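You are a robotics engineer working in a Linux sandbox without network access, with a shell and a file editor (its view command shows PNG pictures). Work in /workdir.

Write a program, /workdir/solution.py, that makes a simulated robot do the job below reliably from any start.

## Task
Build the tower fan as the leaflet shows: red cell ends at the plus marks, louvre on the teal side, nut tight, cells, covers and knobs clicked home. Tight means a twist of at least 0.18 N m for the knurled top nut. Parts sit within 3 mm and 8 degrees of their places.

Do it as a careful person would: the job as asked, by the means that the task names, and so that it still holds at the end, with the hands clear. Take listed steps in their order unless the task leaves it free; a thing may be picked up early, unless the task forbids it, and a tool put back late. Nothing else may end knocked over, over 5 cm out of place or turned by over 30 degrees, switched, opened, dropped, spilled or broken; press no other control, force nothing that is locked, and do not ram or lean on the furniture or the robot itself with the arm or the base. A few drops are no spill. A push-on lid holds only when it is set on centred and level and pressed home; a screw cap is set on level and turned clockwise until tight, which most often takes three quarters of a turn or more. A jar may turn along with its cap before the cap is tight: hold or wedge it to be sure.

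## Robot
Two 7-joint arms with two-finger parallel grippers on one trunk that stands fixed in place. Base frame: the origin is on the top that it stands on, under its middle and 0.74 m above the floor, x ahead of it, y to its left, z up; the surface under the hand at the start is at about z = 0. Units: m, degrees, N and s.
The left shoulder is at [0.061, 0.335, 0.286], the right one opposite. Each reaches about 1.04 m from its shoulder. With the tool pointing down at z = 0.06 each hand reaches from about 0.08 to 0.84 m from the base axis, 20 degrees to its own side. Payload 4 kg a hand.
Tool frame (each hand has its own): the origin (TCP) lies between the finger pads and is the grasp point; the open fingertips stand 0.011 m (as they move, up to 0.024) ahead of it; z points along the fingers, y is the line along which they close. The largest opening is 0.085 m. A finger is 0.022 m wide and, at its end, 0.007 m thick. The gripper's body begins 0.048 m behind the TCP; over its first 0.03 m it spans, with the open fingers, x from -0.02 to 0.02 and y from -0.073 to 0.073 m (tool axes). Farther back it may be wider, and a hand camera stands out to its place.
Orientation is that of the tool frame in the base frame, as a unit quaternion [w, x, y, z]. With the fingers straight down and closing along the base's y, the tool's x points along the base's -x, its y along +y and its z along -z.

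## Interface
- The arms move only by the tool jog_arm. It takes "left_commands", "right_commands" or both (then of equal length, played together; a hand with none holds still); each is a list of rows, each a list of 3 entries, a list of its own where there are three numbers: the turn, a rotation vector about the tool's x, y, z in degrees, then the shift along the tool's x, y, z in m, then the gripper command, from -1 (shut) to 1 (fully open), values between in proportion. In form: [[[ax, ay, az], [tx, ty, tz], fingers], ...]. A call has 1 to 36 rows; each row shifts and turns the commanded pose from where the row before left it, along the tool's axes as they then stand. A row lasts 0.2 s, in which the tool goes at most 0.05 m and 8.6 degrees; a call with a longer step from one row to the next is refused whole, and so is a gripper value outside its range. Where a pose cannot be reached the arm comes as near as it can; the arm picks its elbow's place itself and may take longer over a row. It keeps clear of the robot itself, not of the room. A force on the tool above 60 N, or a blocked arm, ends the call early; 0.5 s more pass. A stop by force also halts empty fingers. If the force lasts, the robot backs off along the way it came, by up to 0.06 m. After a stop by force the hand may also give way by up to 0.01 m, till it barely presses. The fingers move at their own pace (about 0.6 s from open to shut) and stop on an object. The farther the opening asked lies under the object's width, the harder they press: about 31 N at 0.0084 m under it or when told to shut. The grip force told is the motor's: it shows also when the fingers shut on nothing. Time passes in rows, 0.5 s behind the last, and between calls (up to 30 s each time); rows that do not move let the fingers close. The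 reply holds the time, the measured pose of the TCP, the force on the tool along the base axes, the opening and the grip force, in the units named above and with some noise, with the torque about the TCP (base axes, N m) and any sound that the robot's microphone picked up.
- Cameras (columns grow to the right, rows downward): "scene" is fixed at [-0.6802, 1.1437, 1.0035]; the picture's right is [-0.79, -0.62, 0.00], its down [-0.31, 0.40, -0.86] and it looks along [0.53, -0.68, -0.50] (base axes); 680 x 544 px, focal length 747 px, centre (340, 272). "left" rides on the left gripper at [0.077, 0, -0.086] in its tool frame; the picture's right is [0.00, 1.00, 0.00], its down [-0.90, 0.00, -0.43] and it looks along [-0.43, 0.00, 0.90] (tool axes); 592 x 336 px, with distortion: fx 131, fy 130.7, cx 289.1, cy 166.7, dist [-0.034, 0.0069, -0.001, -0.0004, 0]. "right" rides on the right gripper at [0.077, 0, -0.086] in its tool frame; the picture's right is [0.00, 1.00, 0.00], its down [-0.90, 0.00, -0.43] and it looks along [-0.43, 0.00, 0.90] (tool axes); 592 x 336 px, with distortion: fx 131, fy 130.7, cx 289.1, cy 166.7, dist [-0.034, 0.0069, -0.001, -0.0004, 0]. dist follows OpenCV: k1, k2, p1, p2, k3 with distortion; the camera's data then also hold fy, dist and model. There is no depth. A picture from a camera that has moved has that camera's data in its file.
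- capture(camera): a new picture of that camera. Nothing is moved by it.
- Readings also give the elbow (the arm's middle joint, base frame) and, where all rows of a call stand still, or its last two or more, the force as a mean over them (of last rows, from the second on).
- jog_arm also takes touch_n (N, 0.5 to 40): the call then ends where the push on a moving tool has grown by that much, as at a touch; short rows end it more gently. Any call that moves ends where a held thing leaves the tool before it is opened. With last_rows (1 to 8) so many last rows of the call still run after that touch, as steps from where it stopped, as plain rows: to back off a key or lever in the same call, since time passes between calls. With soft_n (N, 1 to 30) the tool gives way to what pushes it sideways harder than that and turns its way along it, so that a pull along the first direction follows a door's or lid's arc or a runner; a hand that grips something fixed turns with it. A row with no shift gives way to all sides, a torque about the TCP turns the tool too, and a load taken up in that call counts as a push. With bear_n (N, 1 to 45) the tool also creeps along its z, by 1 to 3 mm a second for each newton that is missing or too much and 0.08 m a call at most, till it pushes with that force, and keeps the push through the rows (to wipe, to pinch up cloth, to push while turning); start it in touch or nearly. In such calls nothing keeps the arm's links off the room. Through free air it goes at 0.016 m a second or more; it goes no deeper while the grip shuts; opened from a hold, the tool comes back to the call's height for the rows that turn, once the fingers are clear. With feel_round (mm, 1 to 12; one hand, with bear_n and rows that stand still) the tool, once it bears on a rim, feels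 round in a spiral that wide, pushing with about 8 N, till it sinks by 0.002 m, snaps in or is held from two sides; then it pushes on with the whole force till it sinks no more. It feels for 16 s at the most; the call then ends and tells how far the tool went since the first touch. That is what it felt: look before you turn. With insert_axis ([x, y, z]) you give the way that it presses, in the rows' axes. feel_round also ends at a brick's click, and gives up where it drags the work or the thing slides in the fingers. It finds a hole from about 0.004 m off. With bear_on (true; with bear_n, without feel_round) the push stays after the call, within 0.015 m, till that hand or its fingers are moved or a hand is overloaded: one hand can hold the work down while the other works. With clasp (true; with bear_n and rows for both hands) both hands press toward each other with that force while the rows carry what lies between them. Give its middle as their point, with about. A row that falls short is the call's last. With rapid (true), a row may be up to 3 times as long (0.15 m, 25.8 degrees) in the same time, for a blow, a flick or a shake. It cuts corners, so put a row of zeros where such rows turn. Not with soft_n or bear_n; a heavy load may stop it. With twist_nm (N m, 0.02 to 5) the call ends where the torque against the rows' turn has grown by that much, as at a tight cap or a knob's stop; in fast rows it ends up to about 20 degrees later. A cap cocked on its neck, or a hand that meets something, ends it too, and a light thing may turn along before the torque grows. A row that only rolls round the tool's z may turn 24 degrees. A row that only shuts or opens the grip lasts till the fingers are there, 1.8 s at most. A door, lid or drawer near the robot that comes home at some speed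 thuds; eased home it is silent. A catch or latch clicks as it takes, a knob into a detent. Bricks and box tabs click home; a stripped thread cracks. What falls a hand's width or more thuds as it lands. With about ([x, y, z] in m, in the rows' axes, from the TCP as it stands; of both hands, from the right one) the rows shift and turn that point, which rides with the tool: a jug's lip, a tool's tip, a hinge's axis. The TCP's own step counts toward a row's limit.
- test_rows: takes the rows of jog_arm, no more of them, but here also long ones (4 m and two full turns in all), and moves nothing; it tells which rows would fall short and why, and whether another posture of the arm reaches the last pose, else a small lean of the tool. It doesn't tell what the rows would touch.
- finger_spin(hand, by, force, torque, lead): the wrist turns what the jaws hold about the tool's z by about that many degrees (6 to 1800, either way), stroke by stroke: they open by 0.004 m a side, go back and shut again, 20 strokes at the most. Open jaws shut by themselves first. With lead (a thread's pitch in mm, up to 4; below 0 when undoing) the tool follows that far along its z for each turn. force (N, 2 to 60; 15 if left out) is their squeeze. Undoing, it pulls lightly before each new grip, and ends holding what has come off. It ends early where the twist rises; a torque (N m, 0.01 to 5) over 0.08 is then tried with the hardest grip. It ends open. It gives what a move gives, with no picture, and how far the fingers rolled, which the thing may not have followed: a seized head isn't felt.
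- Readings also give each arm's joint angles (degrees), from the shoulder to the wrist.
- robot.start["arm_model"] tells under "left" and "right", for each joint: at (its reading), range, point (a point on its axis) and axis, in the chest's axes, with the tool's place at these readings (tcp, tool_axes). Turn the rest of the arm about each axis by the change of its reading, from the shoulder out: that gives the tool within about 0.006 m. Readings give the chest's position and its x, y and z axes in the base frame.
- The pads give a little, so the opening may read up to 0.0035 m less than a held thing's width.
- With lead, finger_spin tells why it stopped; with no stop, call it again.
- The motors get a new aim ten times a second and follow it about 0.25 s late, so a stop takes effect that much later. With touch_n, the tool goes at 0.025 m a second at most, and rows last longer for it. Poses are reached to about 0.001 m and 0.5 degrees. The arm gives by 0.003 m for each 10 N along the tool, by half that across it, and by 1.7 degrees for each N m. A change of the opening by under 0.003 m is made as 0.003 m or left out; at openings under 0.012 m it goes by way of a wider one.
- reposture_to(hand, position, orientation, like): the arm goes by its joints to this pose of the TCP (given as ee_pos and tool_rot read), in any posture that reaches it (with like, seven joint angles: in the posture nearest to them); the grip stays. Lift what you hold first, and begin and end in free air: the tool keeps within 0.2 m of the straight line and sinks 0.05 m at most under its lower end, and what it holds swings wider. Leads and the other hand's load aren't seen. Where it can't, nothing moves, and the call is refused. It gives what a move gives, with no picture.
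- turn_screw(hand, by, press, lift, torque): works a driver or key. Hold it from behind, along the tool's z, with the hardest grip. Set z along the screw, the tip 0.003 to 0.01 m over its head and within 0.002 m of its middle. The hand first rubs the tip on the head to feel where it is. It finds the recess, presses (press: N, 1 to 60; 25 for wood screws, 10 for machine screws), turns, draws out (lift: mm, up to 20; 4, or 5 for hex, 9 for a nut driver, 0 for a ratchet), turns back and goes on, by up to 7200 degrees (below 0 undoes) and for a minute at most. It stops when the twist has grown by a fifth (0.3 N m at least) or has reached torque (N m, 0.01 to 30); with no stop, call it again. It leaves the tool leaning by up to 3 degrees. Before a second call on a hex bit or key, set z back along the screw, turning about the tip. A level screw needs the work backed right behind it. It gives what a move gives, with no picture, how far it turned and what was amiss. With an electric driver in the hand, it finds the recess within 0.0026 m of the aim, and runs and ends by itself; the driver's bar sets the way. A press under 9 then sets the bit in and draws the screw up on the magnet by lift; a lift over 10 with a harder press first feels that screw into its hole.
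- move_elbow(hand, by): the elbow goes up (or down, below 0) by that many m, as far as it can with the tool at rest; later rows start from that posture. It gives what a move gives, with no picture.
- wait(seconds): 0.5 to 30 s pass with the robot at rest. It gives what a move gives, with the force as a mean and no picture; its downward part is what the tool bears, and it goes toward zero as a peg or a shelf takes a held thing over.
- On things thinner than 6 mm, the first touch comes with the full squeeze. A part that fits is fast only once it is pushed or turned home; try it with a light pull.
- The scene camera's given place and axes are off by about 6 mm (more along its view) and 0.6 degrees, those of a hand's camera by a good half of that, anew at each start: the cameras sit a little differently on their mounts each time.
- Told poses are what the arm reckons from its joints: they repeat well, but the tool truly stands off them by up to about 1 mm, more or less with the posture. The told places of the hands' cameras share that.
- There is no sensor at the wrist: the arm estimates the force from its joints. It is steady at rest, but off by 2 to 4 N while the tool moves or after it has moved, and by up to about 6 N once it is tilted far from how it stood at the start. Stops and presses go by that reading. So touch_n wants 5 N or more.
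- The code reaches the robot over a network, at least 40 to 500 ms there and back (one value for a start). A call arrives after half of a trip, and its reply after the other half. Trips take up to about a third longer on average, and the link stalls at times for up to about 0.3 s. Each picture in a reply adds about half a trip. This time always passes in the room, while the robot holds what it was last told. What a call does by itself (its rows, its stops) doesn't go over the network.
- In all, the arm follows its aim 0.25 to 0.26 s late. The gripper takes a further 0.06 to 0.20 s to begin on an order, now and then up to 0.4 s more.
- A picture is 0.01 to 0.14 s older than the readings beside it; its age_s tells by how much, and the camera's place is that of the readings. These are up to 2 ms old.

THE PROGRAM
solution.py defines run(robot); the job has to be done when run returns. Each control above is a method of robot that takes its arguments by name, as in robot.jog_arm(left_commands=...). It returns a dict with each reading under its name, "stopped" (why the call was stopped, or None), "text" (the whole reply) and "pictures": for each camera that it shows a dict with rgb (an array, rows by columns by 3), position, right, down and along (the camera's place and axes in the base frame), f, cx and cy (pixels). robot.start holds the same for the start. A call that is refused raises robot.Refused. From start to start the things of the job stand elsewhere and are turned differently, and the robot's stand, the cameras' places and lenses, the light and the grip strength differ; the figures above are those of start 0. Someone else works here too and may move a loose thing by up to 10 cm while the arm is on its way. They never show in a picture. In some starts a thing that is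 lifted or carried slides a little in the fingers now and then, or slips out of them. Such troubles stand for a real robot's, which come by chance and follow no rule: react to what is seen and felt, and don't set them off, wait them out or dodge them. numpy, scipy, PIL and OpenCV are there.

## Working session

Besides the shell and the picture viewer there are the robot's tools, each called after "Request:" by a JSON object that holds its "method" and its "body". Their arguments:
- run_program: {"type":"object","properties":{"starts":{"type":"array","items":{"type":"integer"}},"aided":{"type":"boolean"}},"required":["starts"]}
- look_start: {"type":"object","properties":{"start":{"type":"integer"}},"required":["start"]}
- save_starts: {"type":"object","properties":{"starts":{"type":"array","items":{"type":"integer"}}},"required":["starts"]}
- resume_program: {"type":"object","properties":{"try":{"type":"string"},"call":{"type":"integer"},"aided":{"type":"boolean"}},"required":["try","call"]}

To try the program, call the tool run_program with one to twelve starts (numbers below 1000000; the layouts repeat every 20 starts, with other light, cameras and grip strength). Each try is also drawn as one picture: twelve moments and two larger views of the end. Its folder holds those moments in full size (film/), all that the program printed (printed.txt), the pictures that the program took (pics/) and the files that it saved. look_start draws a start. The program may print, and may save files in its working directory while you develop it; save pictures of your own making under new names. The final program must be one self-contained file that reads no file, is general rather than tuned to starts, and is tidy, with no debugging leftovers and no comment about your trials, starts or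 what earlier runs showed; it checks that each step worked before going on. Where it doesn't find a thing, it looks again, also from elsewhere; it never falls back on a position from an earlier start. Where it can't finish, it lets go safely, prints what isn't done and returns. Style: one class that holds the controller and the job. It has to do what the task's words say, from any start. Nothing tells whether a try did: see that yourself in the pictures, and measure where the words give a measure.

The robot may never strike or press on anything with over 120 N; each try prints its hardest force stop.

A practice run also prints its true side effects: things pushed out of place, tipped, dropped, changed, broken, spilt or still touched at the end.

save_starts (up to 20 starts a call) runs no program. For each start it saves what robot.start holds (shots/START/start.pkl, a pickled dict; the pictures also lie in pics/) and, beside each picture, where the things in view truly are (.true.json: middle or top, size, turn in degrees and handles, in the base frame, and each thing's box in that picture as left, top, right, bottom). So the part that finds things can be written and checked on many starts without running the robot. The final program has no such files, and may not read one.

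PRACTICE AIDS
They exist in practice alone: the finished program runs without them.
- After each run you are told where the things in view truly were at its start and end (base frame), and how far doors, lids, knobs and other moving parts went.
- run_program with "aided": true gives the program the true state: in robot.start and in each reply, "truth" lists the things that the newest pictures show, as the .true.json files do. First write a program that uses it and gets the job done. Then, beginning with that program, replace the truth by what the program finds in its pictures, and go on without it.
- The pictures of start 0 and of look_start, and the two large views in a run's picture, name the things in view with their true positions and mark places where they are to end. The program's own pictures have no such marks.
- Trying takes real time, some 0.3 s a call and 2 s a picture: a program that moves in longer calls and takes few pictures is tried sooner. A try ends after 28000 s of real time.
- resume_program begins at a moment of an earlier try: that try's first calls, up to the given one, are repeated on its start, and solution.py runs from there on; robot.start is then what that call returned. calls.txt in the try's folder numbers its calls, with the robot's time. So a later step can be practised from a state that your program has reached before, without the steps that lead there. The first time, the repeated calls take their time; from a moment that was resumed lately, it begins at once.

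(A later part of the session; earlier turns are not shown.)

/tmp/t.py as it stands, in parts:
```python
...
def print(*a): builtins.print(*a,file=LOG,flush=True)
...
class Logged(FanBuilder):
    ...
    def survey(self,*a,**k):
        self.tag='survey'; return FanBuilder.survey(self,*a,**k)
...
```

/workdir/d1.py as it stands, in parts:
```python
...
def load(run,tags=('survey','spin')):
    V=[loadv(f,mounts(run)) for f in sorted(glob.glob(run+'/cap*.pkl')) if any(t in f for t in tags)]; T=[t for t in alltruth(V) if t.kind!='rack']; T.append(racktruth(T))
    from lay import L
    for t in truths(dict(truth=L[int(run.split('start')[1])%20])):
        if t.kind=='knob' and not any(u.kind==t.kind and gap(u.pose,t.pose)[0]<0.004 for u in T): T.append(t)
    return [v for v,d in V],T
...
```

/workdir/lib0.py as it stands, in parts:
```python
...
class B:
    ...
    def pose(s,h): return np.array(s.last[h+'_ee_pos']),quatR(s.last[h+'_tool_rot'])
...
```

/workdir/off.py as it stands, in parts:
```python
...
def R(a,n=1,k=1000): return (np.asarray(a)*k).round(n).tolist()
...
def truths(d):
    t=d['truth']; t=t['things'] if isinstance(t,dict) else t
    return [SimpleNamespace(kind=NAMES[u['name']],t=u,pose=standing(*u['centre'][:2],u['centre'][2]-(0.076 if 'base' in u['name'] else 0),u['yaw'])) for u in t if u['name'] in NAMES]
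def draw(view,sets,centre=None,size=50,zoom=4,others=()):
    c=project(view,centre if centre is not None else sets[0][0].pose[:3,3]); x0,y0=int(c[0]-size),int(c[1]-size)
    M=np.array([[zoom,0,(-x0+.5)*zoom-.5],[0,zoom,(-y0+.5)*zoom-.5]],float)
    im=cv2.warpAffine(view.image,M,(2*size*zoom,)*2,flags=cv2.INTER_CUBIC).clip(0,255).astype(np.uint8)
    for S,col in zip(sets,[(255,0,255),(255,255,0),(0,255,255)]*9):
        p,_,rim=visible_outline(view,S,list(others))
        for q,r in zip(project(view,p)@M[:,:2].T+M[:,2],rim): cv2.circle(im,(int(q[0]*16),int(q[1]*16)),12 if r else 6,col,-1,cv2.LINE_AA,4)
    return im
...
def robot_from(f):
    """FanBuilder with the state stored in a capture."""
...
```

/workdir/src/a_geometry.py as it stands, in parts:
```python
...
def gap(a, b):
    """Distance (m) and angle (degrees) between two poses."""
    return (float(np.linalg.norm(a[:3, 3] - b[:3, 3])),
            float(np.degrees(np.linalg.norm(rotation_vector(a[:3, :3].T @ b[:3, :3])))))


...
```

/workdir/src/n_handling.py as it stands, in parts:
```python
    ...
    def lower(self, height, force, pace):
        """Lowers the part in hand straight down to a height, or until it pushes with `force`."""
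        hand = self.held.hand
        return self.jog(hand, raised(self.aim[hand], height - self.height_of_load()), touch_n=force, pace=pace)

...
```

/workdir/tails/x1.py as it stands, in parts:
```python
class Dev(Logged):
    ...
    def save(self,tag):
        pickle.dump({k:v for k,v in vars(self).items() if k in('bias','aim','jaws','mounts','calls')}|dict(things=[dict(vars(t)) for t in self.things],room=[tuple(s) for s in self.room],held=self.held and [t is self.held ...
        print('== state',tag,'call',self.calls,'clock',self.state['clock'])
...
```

```bash
cd /workdir && cut -c1-260 runs/011_start40/log.txt | head -70; echo; cut -c1-260 runs/011_start55/log.txt | tail -42
```

```text
== looking round call 2 clock 3.7 cpu 0
looking round: the base does not show alike in all pictures
  RECOVER 44
  things base(229,-152) rack(349,-311) side(370,-239) side(356,-287) louvre(313,-359) mesh(359,-373) cover(196,339) cover(147,205) plate(218,-279) cell(176,59) cell(280,228) drum(277,64) drum(64,145) drum(-5,133) motor(386,344) knob(176,-456) knob(-46,-349) nu
== making room call 99 clock 210.6 cpu 37
== first cell call 99 clock 210.6 cpu 37
  aim 102 cell [0.6] [0.66] moved [-0.4, -1.2, -0.0] err [0.9, 0.0, -0.2] yaw 0.3 tilt 0.0/0
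  grasp left pitch -24 [176.0, 58.0, 9.0]
  # 109 jog_arm {} [215.6, -196.2, 207.7] z 188.5 F [-1.1, 2.3, 1.6] Tz 0.01 w 0.0 |  heard: thud stopped in row 9 (left hand): the held thing left the tool; the commanded pose is now the measured one
  hold 113 [0.21, 0.24] 40 moved [-0.9, 0.2, -0.1] [0.0, -0.5, 0.3] err [0.9, -0.3, 159.4] yaw -111.3 tilt 1.2/170
  tower 113 0.61 177 moved [0.9, 0.1, -0.6] err [1.6, -0.1, -0.6] yaw 0.0 tilt 0.0/0
  hold 116 [0.07, 0.22] 42 moved [9.1, -1.3, -2.9] [0.4, 5.9, -1.0] err [-10.0, -1.2, 13.1] yaw -110.2 tilt 6.5/173
  tower 116 0.62 190 moved [-0.2, -0.0, 0.7] err [1.4, -0.1, 0.1] yaw -0.3 tilt 0.0/0
  hold 119 [0.18, 0.22] 54 moved [0.5, 0.4, -0.1] [-0.1, 0.7, 0.1] err [1.2, -0.3, 13.8] yaw -108.1 tilt 1.6/142
  tower 119 0.64 219 moved [-0.2, 0.2, 0.2] err [1.2, 0.0, 0.3] yaw -0.3 tilt 0.0/0
  hold 122 [0.14, 0.2] 54 moved [0.3, 0.1, -0.2] [-0.0, 0.2, 0.0] err [0.4, -0.9, 15.0] yaw -108.4 tilt 1.6/142
  tower 122 0.64 220 moved [0.1, -0.2, -0.2] err [1.3, -0.1, 0.1] yaw -0.3 tilt 0.0/0
  home 23.1
  # 124 jog_arm {'touch_n': 8} [223.5, -196.8, 60.8] z 40.2 F [-1.1, 1.0, 2.8] Tz 0.14 w 0.0 |  TOUCH
  # 125 jog_arm {'bear_n': 12, 'feel_round': 4} [234.3, -197.4, 43.4] z 22.7 F [-2.2, 1.3, 2.7] Tz 0.27 w 0.0 |  the left tool went since the first touch: [0.01, -0.0003, -0.017] stopped in row 2 (left hand): it sank and bears again, or is held from two sides;
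  # 126 jog_arm {'touch_n': 8} [234.0, -197.6, 44.2] z 23.5 F [-2.0, 1.2, 1.2] Tz 0.18 w 0.0 | 
  # 127 jog_arm {'touch_n': 30} [234.2, -197.8, 43.1] z 22.4 F [-4.8, 6.4, 19.6] Tz 0.29 w 0.0 | 
  # 128 jog_arm {} [234.2, -197.8, 43.1] z 22.4 F [-4.6, 5.7, 17.8] Tz 0.29 w 0.0 | 
  # 129 jog_arm {'touch_n': 34} [234.2, -198.0, 42.8] z 22.1 F [-7.7, 12.9, 37.5] Tz 0.32 w 0.0 | 
  # 130 jog_arm {} [234.3, -198.1, 42.8] z 22.1 F [-7.4, 12.2, 35.8] Tz 0.34 w 0.0 | 
  # 131 jog_arm {'touch_n': 38} [234.2, -198.3, 42.4] z 21.7 F [-9.4, 16.0, 52.5] Tz 0.36 w 0.0 | 
  # 132 jog_arm {} [234.3, -198.4, 42.3] z 21.6 F [-9.2, 15.2, 51.0] Tz 0.39 w 0.0 | 
first cell: the first cell does not click
  RECOVER 132
  things base(229,-152) rack(349,-311) side(371,-239) side(356,-287) louvre(313,-358) mesh(359,-372) cover(196,339) cover(147,205) plate(218,-278) cell(280,228) drum(278,64) drum(65,144) drum(-5,133) motor(386,343) knob(177,-456) knob(-47,-349) nut(-31,-266) M
  aim 186 cell [0.62] [0.68] moved [-0.3, -1.4, -0.0] err [0.6, -0.8, -0.2] yaw -0.3 tilt 0.0/0
  grasp left pitch -24 [280.0, 226.0, 9.0]
  hold 196 [0.57, 0.58] 70 moved [-0.7, -0.1, -0.8] [-0.0, -1.0, -0.1] err [2.0, -1.1, 0.2] yaw -0.1 tilt 1.3/0
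  tower 196 0.62 176 moved [0.7, -0.9, -0.8] err [1.9, -0.9, -0.7] yaw 0.7 tilt 0.0/0
  hold 199 [0.56, 0.57] 69 moved [0.0, 0.2, -2.3] [-0.0, 0.6, 0.1] err [0.5, -0.7, 0.9] yaw -0.6 tilt 1.7/1
  tower 199 0.63 183 moved [-0.4, 0.3, 0.9] err [1.4, -0.6, 0.3] yaw 0.5 tilt 0.0/0
  # 200 jog_arm {} [216.8, -197.6, 60.7] z 43.8 F [-3.4, 1.6, 5.5] Tz 0.35 w 0.018 |  heard: snap
  hold 202 [0.59, 0.63] 71 moved [-0.1, 0.2, -2.2] [-0.0, 0.4, 0.1] err [1.1, -0.5, 1.3] yaw -0.6 tilt 1.0/1
  tower 202 0.64 183 moved [-0.0, 0.0, -0.1] err [1.4, -0.6, 0.1] yaw 0.6 tilt 0.0/0
  home 23.1
  # 204 jog_arm {'touch_n': 8} [216.5, -196.9, 59.3] z 42.1 F [-0.6, 0.8, 3.7] Tz 0.26 w 0.018 |  TOUCH
  # 205 jog_arm {'bear_n': 12, 'feel_round': 4} [215.7, -197.3, 59.1] z 41.9 F [-0.4, -0.3, 8.7] Tz 0.02 w 0.018 |  the left tool went since the first touch: [-0.0006, -0.0003, -0.0003]
  # 206 jog_arm {'touch_n': 8} [215.1, -196.5, 58.9] z 41.7 F [-0.9, -0.2, 1.5] Tz 0.08 w 0.018 |  TOUCH
  # 207 jog_arm {'bear_n': 12, 'feel_round': 4} [215.6, -195.0, 58.8] z 41.6 F [0.4, 0.1, 7.3] Tz 0.27 w 0.018 |  the left tool went since the first touch: [-0.0001, 0.0001, -0.0001]
  # 208 jog_arm {'touch_n': 8} [215.2, -194.3, 58.8] z 41.6 F [-0.5, 0.6, 2.9] Tz 0.06 w 0.018 |  TOUCH
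first cell: the first cell does not go in
  RECOVER 208
  things base(230,-152) rack(349,-311) side(371,-239) side(356,-287) louvre(313,-358) mesh(359,-372) cover(196,339) cover(147,205) plate(218,-279) cell(280,226) drum(278,64) drum(65,144) drum(-5,133) motor(386,343) knob(177,-456) knob(-47,-349) nut(-31,-266) M
first cell: there is no way to put the cell down
  RECOVER 256
  # 265 reposture_to {'hand': 'left'} [299.6, 409.8, 280.4] z 263.2 F [-1.3, 0.7, 1.5] Tz 0.1 w 0.0 | heard: thud stopped (left hand): the held thing left the tool; the commanded pose is now the measured one
first cell: the left arm was stopped: stopped (left hand): the held thing left the tool; the commanded pose is now the measured one
Not done: first cell, second cell, first cover, second cover, ring motor, first drum, second drum, third drum, first side, second side, louvre, mesh, top plate, nut, first knob, second knob
END 266 588.1

  home 24.8
  # 300 jog_arm {'touch_n': 8} [249.1, -23.6, 46.6] z 25.9 F [-0.7, -1.6, 2.4] Tz 0.08 w 0.0291 | 
  # 301 jog_arm {'touch_n': 30} [249.2, -23.5, 45.1] z 24.5 F [-2.9, -3.8, 27.4] Tz 0.1 w 0.0291 |  heard: snap
  # 302 jog_arm {} [249.3, -23.5, 45.1] z 24.5 F [-3.8, -2.3, 25.4] Tz 0.08 w 0.0291 | 
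  tower 306 0.66 287 moved [0.0, 0.1, -0.6] err [-0.1, 1.0, -0.9] yaw 0.1 tilt 0.0/0
== ring motor call 306 clock 645.7 cpu 38
  aim 309 motor [0.64] [0.68] moved [1.3, -1.8, -0.0] err [2.5, 0.2, -0.0] yaw 0 tilt 0.0/0
  grasp right pitch -35 [264.0, 423.0, 9.0]
ring motor: the motor is not between the fingers
  RECOVER 313
  things base(203,-26) rack(349,-236) side(312,-170) side(337,-214) louvre(358,-295) mesh(400,-272) plate(59,-451) drum(421,93) drum(343,345) drum(67,141) knob(259,-387) knob(173,-346) nut(234,-213) motor(303,393) MISSING []
  aim 374 motor [0.68] [0.68] moved [0.7, -1.9, -0.0] err [2.2, -1.0, -0.0] yaw 0 tilt 0.0/0
  grasp right pitch -35 [303.0, 391.0, 9.0]
  hold 383 [0.48, 0.58] 62 moved [-1.8, 0.2, 0.9] [-0.1, -0.2, 0.1] err [-0.3, 0.1, -0.3] yaw 0 tilt 1.1/0
  tower 383 0.64 302 moved [-0.3, 0.4, 0.5] err [0.5, 1.0, -0.4] yaw -0.1 tilt 0.0/0
  hold 386 [0.53, 0.58] 60 moved [-1.6, 0.3, 0.9] [-0.2, 1.0, 0.1] err [-0.7, 0.1, 0.4] yaw 0 tilt 1.6/0
  tower 386 0.65 318 moved [0.2, -0.1, -0.1] err [0.7, 0.9, -0.5] yaw -0.0 tilt 0.0/0
  hold 389 [0.55, 0.59] 59 moved [-1.8, 0.2, 0.8] [-0.2, 0.0, 0.1] err [-0.8, 0.0, 0.6] yaw 0 tilt 1.5/1
  tower 389 0.69 317 moved [-0.3, -0.1, -0.1] err [0.4, 0.8, -0.7] yaw -0.1 tilt 0.0/0
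  hold 392 [0.48, 0.57] 64 moved [-1.9, 0.2, 0.2] [-0.1, -2.0, 0.0] err [-0.7, 0.2, 1.2] yaw 0 tilt 2.2/0
  tower 392 0.67 319 moved [0.1, 0.2, 0.3] err [0.5, 1.0, -0.4] yaw -0.0 tilt 0.0/0
  hold 395 [0.57, 0.62] 60 moved [-1.6, 0.2, 0.8] [-0.2, 1.0, 0.1] err [-0.5, 0.2, -0.2] yaw 0 tilt 3.1/2
  tower 395 0.66 313 moved [-0.0, 0.1, -0.0] err [0.5, 1.1, -0.5] yaw -0.1 tilt 0.0/0
ring motor: the ring motor does not line up
  RECOVER 395
  # 424 jog_arm {} [334.6, -83.6, 280.1] z 258.5 F [-0.4, -1.1, 0.3] Tz -0.04 w 0.0264 |  heard: thud stopped in row 12 (right hand): the held thing left the tool; the commanded pose is now the measured one
  things base(203,-26) rack(350,-236) side(313,-170) side(337,-214) louvre(358,-295) mesh(400,-272) plate(57,-453) drum(421,93) drum(343,345) drum(67,141) knob(259,-387) knob(174,-346) nut(234,-213) motor(303,391) MISSING []
  hold 454 [0.15, 0.16] 61 moved [-1.6, -0.0, -0.7] [-0.0, -0.5, 0.0] err [-244.8, 114.6, 180.1] yaw 0 tilt 1.7/180
  tower 454 0.64 301 moved [-0.0, 0.3, -0.1] err [0.8, 0.8, -0.6] yaw -0.0 tilt 0.0/0
  hold 457 [0.09, 0.14] 61 moved [0.3, -0.2, 0.1] [0.2, 1.4, -0.1] err [-245.9, 115.4, 155.5] yaw 0 tilt 2.1/180
  tower 457 0.67 318 moved [-0.3, 0.1, -0.0] err [0.5, 0.9, -0.6] yaw -0.1 tilt 0.0/0
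  hold 460 [0.05, 0.15] 61 moved [-4.3, 0.1, -3.9] [-0.1, 1.4, 0.1] err [-247.5, 114.1, 163.3] yaw 0 tilt 1.1/180
  tower 460 0.67 322 moved [0.1, -0.1, -0.0] err [0.6, 0.8, -0.7] yaw -0.0 tilt 0.0/0
  hold 463 [0.18, 0.2] 51 moved [-1.0, -0.2, -0.6] [0.0, 0.1, 0.0] err [-246.9, 114.6, 158.6] yaw 0 tilt 1.4/180
  tower 463 0.67 330 moved [-0.0, 0.0, -0.1] err [0.6, 0.8, -0.8] yaw -0.0 tilt 0.0/0
  hold 466 [0.15, 0.15] 52 moved [-0.6, -0.3, -0.5] [0.0, 0.0, 0.1] err [-246.0, 115.4, 157.2] yaw 0 tilt 1.4/180
  tower 466 0.7 329 moved [0.2, 0.0, 0.3] err [0.7, 0.8, -0.5] yaw -0.1 tilt 0.0/0
ring motor: the ring motor does not line up
  RECOVER 466
ring motor: the base is not to be seen
Not done: ring motor, first drum, second drum, third drum, first side, second side, louvre, mesh, top plate, nut, first knob, second knob
END 518 1096.8
```

```bash
cd /workdir && grep -h -B3 "refused" runs/011_start*/log.txt | cut -c1-330 | head -50
```

```text
  # 304 jog_arm {'touch_n': 8} [102.0, -150.5, 137.8] z 84.3 F [-0.1, 0.4, 2.6] Tz 0.08 w 0.054 |  TOUCH
second side: the second side does not go in
  RECOVER 304
second side: reposture_to was refused: it found no way there; nothing moved
--
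  # 363 jog_arm {'touch_n': 8} [346.6, -222.7, 104.4] z 91.0 F [2.2, -2.7, 0.8] Tz -0.03 w 0.0387 |  TOUCH
second drum: the second drum does not go in
  RECOVER 363
second drum: reposture_to was refused: it found no way there; nothing moved
--
  # 387 jog_arm {'touch_n': 8} [400.8, -257.1, 104.0] z 90.4 F [1.7, 2.3, -0.5] Tz 0.02 w 0.0389 |  TOUCH
second drum: the second drum does not go in
  RECOVER 387
second drum: reposture_to was refused: it found no way there; nothing moved
--
  tower 317 0.72 337 moved [-0.1, -0.1, -0.1] err [0.1, 0.5, 0.3] yaw 0.8 tilt 0.0/0
second side: the second side does not line up
  RECOVER 317
second side: reposture_to was refused: it found no way there; nothing moved
  RECOVER 346
second side: reposture_to was refused: it found no way there; nothing moved
--
  # 214 jog_arm {'touch_n': 8} [374.7, -201.4, 104.0] z 91.0 F [-1.0, 2.3, 0.2] Tz -0.03 w 0.0383 |  TOUCH
second drum: the second drum does not go in
  RECOVER 214
second drum: reposture_to was refused: it found no way there; nothing moved
  RECOVER 257
second drum: reposture_to was refused: it found no way there; nothing moved
  RECOVER 300
second drum: reposture_to was refused: it found no way there; nothing moved
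```

```bash
cd /workdir && cat > /tmp/r.py <<'EOF'
exec(open('/workdir/off.py').read())
import re
for run in ('011_start57','011_start43','011_start48','011_start41','011_start56'):
    L=open(f'runs/{run}/calls.txt').read().split('\n')
    print(run,[l for l in L if 'refus' in l.lower()][:5])
    rec=[int(x) for x in re.findall(r'RECOVER (\d+)',open(f'runs/{run}/log.txt').read())]
    print(rec)
    for f in sorted(glob.glob(f'runs/{run}/cap*survey.pkl')):
        n=int(f.split('_')[-2])
        if run=='011_start57' and n>210:
            d=pickle.load(open(f,'rb')); rd=d['read']; print(n,d['hand'],R(rd[d['hand']+'_ee_pos'],0),rd[d['hand']+'_joint angles'],d['held'] and d['held']['hand'])
EOF
python /tmp/r.py; sed -n 214,260p runs/011_start57/calls.txt | tr '\n' ';'
```

```text
011_start57 []
[214, 257, 300]
221 left [250.0, 31.0, 280.0] [46.2, 4.1, -18.5, 108.8, 9.6, 60.8, -51.9] right
224 left [177.0, 162.0, 280.0] [29.0, -11.4, -2.6, 123.6, -15.8, 72.2, -70.3] right
227 left [266.0, 435.0, 280.0] [-27.5, -16.4, 1.8, 125.9, -1.8, 60.6, 11.9] right
230 left [140.0, 561.0, 280.0] [-44.3, -8.1, 23.2, 118.6, 3.5, 68.7, 10.4] right
233 left [-68.0, 616.0, 280.0] [-106.9, 2.8, 7.9, 108.9, -0.5, 68.4, -49.1] right
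237 left [-61.0, 158.0, 280.0] [118.8, -11.5, -4.7, 121.7, -1.0, 69.8, 24.2] right
240 left [232.0, 320.0, 279.0] [3.1, -17.5, 0.2, 125.7, 0.1, 71.8, 1.2] right
244 right [226.0, -98.0, 280.0] [45.0, -4.3, -17.0, 116.6, 8.3, 63.0, -62.8] right
248 right [123.0, -104.0, 280.0] [-31.7, 15.3, -102.1, 115.7, 0.6, 71.4, -75.4] right
253 right [297.0, -431.0, 280.0] [-25.2, -12.1, 0.8, 123.0, -2.6, 59.5, 16.8] right
256 right [98.0, -576.0, 280.0] [-48.7, -7.5, 29.1, 118.0, 3.7, 68.8, 12.7] right
263 left [296.0, 151.0, 280.0] [21.0, -5.5, -19.0, 117.5, 3.4, 59.0, -30.0] right
266 left [133.0, 26.0, 280.0] [35.6, 8.9, -31.3, 105.6, -9.6, 72.7, -65.1] right
269 left [281.0, 450.0, 278.0] [-13.5, -12.3, 19.1, 123.1, -2.9, 61.2, 41.5] right
272 left [149.0, 571.0, 280.0] [-64.3, -4.9, 5.3, 116.4, 0.3, 68.6, 26.9] right
276 left [-32.0, 576.0, 280.0] [-12.9, 18.3, 119.9, 117.1, -16.4, 73.1, -0.5] right
282 left [-79.0, 172.0, 280.0] [127.2, -11.7, -2.6, 121.7, -0.9, 69.7, 20.2] right
286 left [272.0, 210.0, 280.0] [31.5, -6.7, 2.2, 118.1, 0.1, 68.6, -60.7] right
290 right [264.0, -156.0, 280.0] [48.2, -8.3, -0.3, 120.2, 8.2, 61.8, -51.6] right
293 right [82.0, -92.0, 281.0] [60.5, 1.9, -13.1, 111.8, -8.5, 78.5, -34.8] right
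296 right [288.0, -352.0, 280.0] [-8.7, -16.5, 1.1, 125.9, -3.4, 61.0, 19.8] right
299 right [158.0, -567.0, 281.0] [-33.3, -6.8, 30.7, 117.1, 4.1, 68.9, 17.6] right
306 left [299.0, 96.0, 279.0] [30.1, 0.8, -19.9, 112.2, 7.5, 59.4, -41.0] right
309 left [102.0, 103.0, 281.0] [33.7, -4.4, -24.8, 117.6, -15.7, 74.5, -56.4] right
313 left [292.0, 413.0, 280.0] [-23.4, -13.5, 1.1, 124.1, -4.0, 60.3, 23.3] right
316 left [121.0, 575.0, 280.0] [-44.5, -7.3, 28.3, 117.9, 3.7, 68.4, 25.2] right
319 left [-44.0, 513.0, 280.0] [-115.8, -11.7, 3.2, 121.8, 0.9, 69.9, 2.4] right
324 left [-33.0, 230.0, 280.0] [128.3, -23.3, -2.5, 128.5, -0.9, 74.9, 23.4] right
327 left [258.0, 247.0, 280.0] [23.1, -11.0, 0.5, 121.4, 0.2, 69.5, -36.9] right
331 right [278.0, -60.0, 281.0] [31.1, 5.1, -29.9, 107.9, 12.9, 63.7, -68.8] right
334 right [116.0, -92.0, 280.0] [59.2, 2.6, -6.3, 111.4, -8.7, 78.4, -33.7] right
337 right [309.0, -449.0, 280.0] [-29.0, -8.7, 1.8, 120.6, -5.1, 59.5, 32.1] right
340 right [86.0, -584.0, 280.0] [-53.0, -6.6, 28.3, 117.3, 3.3, 68.7, 20.5] right
011_start43 []
[240, 303, 363]
011_start48 []
[261, 321, 387]
011_start41 []
[304, 319, 370]
011_start56 []
[317, 346, 374]
214 505.0 s jog_arm;215 506.4 s jog_arm;216 509.9 s jog_arm;217 513.9 s reposture_to;218 516.6 s reposture_to;219 520.4 s jog_arm;220 521.5 s jog_arm;221 522.0 s capture;222 525.2 s jog_arm;223 526.5 s jog_arm;224 527.0 s capture;225 532.5 s reposture_to;226 533.7 s jog_arm;227 534.1 s capture;228 536.7 s jog_arm;229 537.9 s jog_arm;230 538.3 s capture;231 542.8 s reposture_to;232 543.9 s jog_arm;233 544.3 s capture;234 550.5 s reposture_to;235 557.3 s reposture_to;236 558.5 s jog_arm;237 559.0 s capture;238 565.6 s reposture_to;239 566.8 s jog_arm;240 567.3 s capture;241 570.0 s jog_arm;242 573.4 s jog_arm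;243 574.5 s jog_arm;244 574.9 s capture;245 579.2 s reposture_to;246 581.3 s reposture_to;247 582.6 s jog_arm;248 583.1 s capture;249 584.9 s jog_arm;250 586.6 s reposture_to;251 591.7 s reposture_to;252 592.9 s jog_arm;253 593.3 s capture;254 596.1 s jog_arm;255 597.2 s jog_arm;256 597.7 s capture;257 599.7 s jog_arm;258 601.6 s jog_arm;259 604.7 s jog_arm;260 607.9 s jog_arm;
```

```bash
cd /workdir && export OMP_NUM_THREADS=1 OPENBLAS_NUM_THREADS=1 && ls runs/011_start42/cap* | sed 's/.*cap_//;s/.pkl//' | tr '\n' ' '; cat dev.py | head -40; cat > /tmp/v1.py <<'EOF'
exec(open('/workdir/off.py').read())
ims=[]
for pat in ('take_side','take_louvre','take_mesh','put_side','put_louvre','put_mesh'):
    f=sorted(glob.glob(f'runs/011_start42/cap*{pat}.pkl'))[0]
    d=pickle.load(open(f,'rb')); im=d['rgb'][70:336,150:430]
    ims.append(cv2.resize(im,None,fx=2,fy=2,interpolation=cv2.INTER_CUBIC))
Image.fromarray(np.vstack([np.hstack(ims[:3]),np.hstack(ims[3:])])).save('v/a.png')
EOF
python /tmp/v1.py
```

```text
0006_survey 0009_survey 0013_survey 0016_survey 0020_survey 0024_survey 0028_survey 0031_survey 0034_spin 0036_spin 0038_spin 0040_spin 0045_spin 0047_spin 0049_spin 0051_spin 0056_take_cell 0064_put_cell 0067_put_cell 0070_put_cell 0078_after_cell 0081_take_cell 0090_put_cell 0093_put_cell 0096_put_cell 0104_after_cell 0109_take_cover 0117_put_cover 0120_put_cover 0128_after_cover 0135_take_cover 0148_after_cover 0154_take_cover 0163_put_cover 0166_put_cover 0174_after_cover 0180_take_motor 0190_put_motor 0193_put_motor 0199_after_motor 0202_take_drum 0211_put_drum 0214_put_drum 0220_after_drum 0225_take_drum 0232_take_drum 0241_put_drum 0244_put_drum 0250_after_drum 0254_take_drum 0263_put_drum 0266_put_drum 0272_after_drum 0275_take_side 0283_put_side 0286_put_side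 0289_put_side 0297_after_side 0300_take_side 0308_put_side 0311_put_side 0314_put_side 0322_after_side 0325_take_louvre 0334_put_louvre 0337_put_louvre 0343_after_louvre 0346_take_mesh 0354_put_mesh 0357_put_mesh 0363_after_mesh 0366_take_plate 0375_put_plate 0378_put_plate 0386_after_plate 0389_take_nut 0404_after_nut 0407_take_nut 0415_put_nut 0418_put_nut 0428_after_nut 0432_take_knob 0441_put_knob 0444_put_knob 0452_after_knob 0456_take_knob 0465_put_knob 0468_put_knob 0476_after_knob import numpy as np, pickle, cv2, json, glob
from scipy.spatial.transform import Rotation as Rot
from scipy.optimize import least_squares
from PIL import Image
def quatR(q): return Rot.from_quat([q[1],q[2],q[3],q[0]]).as_matrix()
class Cam:
    def __init__(s,d,corr=None):
        s.d=d; s.rgb=d['rgb']; R=np.array([d['right'],d['down'],d['along']]).T
        u,_,v=np.linalg.svd(R); s.R0=u@v; s.p0=np.array(d['position'],float)
        s.f=np.array([d['f'],d.get('fy',d['f'])]); s.c=np.array([d['cx'],d['cy']]); s.k=np.array(d.get('dist',np.zeros(5)),float)
        s.set(corr)
    def set(s,corr):
        s.R,s.p=s.R0,s.p0; s.ff=s.f; s.cc=s.c
        if corr is not None:
            s.p=s.p0+s.R0@corr[:3]; s.R=s.R0@Rot.from_rotvec(corr[3:6]).as_matrix()
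            if len(corr)>6: s.ff=s.f*(1+corr[6]); s.cc=s.c+corr[7:9]
        return s
    def proj(s,P):
        q=(np.asarray(P,float)-s.p)@s.R; x=q[...,0]/q[...,2]; y=q[...,1]/q[...,2]
        k1,k2,p1,p2,k3=s.k; r=x*x+y*y; g=1+r*(k1+r*(k2+r*k3))
        return np.stack([x*g+2*p1*x*y+p2*(r+2*x*x),y*g+p1*(r+2*y*y)+2*p2*x*y],-1)*s.ff+s.cc
    def ray(s,uv):
        t=(np.asarray(uv,float)-s.cc)/s.ff; x,y=t[...,0].copy(),t[...,1].copy(); k1,k2,p1,p2,k3=s.k
        for _ in range(15):
            r=x*x+y*y; g=1+r*(k1+r*(k2+r*k3))
            x,y=(t[...,0]-2*p1*x*y-p2*(r+2*x*x))/g,(t[...,1]-p1*(r+2*y*y)-2*p2*x*y)/g
        return np.stack([x,y,np.ones_like(x)],-1)@s.R.T
    def onz(s,uv,z):
        d=s.ray(uv); return s.p+d*((z-s.p[2])/d[...,2])[...,None]
def load(f,corr=None): return Cam(pickle.load(open(f,'rb')),corr)
def tri(cams,uvs):
    A=np.zeros((3,3));b=np.zeros(3)
    for c,uv in zip(cams,uvs):
        d=c.ray(uv); d/=np.linalg.norm(d); M=np.eye(3)-np.outer(d,d); A+=M; b+=M@c.p
    return np.linalg.solve(A,b)
def Rz(d): return Rot.from_euler('z',d,degrees=True).as_matrix()
def plane(cam,o,ex,ey,xr,yr,res,grid=0.01):
    xs=np.arange(xr[0],xr[1],res)+res/2; ys=np.arange(yr[1],yr[0],-res)-res/2
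    P=np.array(o)+xs[None,:,None]*np.array(ex)+ys[:,None,None]*np.array(ey)
    uv=cam.proj(P).astype(np.float32)
```

View /workdir/v/a.png

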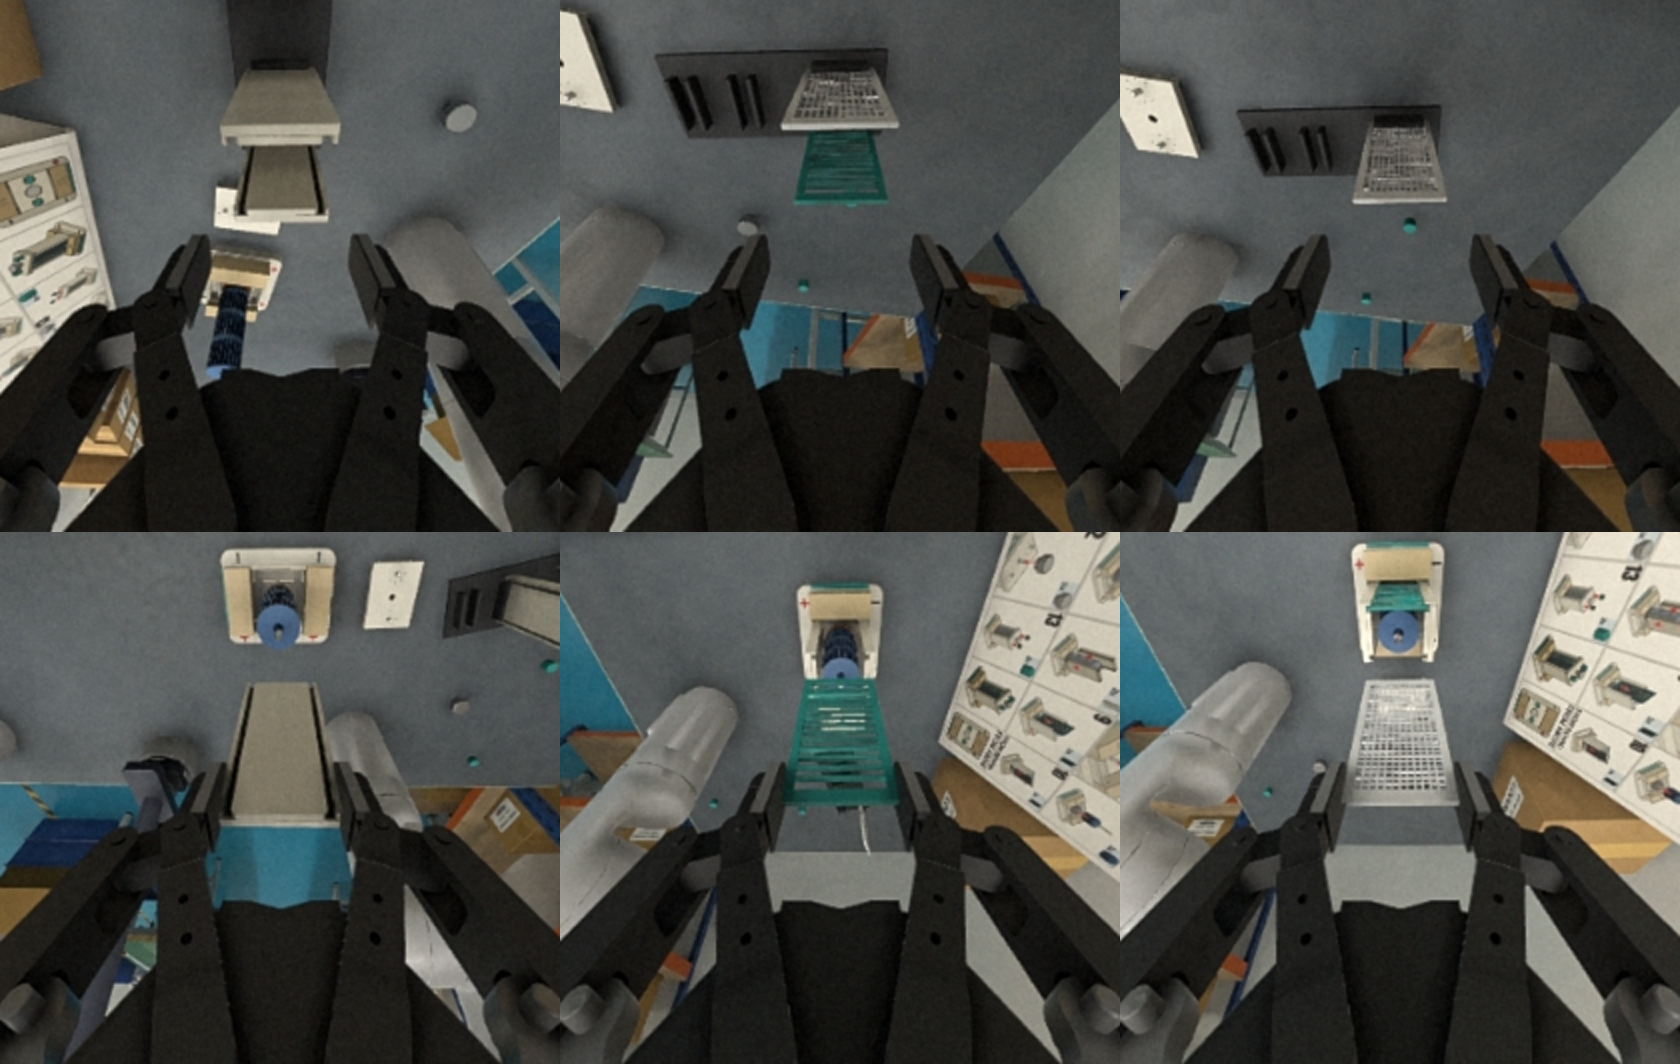

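```bash
cd /workdir && export OMP_NUM_THREADS=1 OPENBLAS_NUM_THREADS=1 && cat > /tmp/v1.py <<'EOF'
exec(open('/workdir/off.py').read())
ims=[]
def crop(f,kind,size=30,zoom=5,mind=9):
    s,v,d=robot_from(f); ts=[t for t in truths(d) if t.kind==kind]
    if not ts: return None,9
    t=min(ts,key=lambda t:gap(t.pose,v.pose)[0])
    return draw(v,[],t.pose[:3,3],size,zoom),gap(t.pose,v.pose)[0]
c=[crop(f,'motor') for f in sorted(glob.glob('runs/011_start55/cap*survey.pkl')) if int(f.split('_')[-2])>424]
c=sorted([x for x in c if x[0] is not None],key=lambda x:x[1]); ims+=[x[0] for x in c[:3]]
ims.append(crop('runs/011_start55/cap_0374_take_motor.pkl','motor')[0])
for k in ('motor','drum','nut','knob','cover','plate'):
    for t in ('take','put'):
        ims.append(crop(sorted(glob.glob(f'runs/011_start42/cap*{t}_{k}.pkl'))[0],k,*((50,3) if k in('cover','plate') else (30,5)))[0])
Image.fromarray(np.vstack([np.hstack(ims[i:i+4]) for i in range(0,16,4)])).save('v/a.png')
EOF
python /tmp/v1.py
```

```text
(no output)
```

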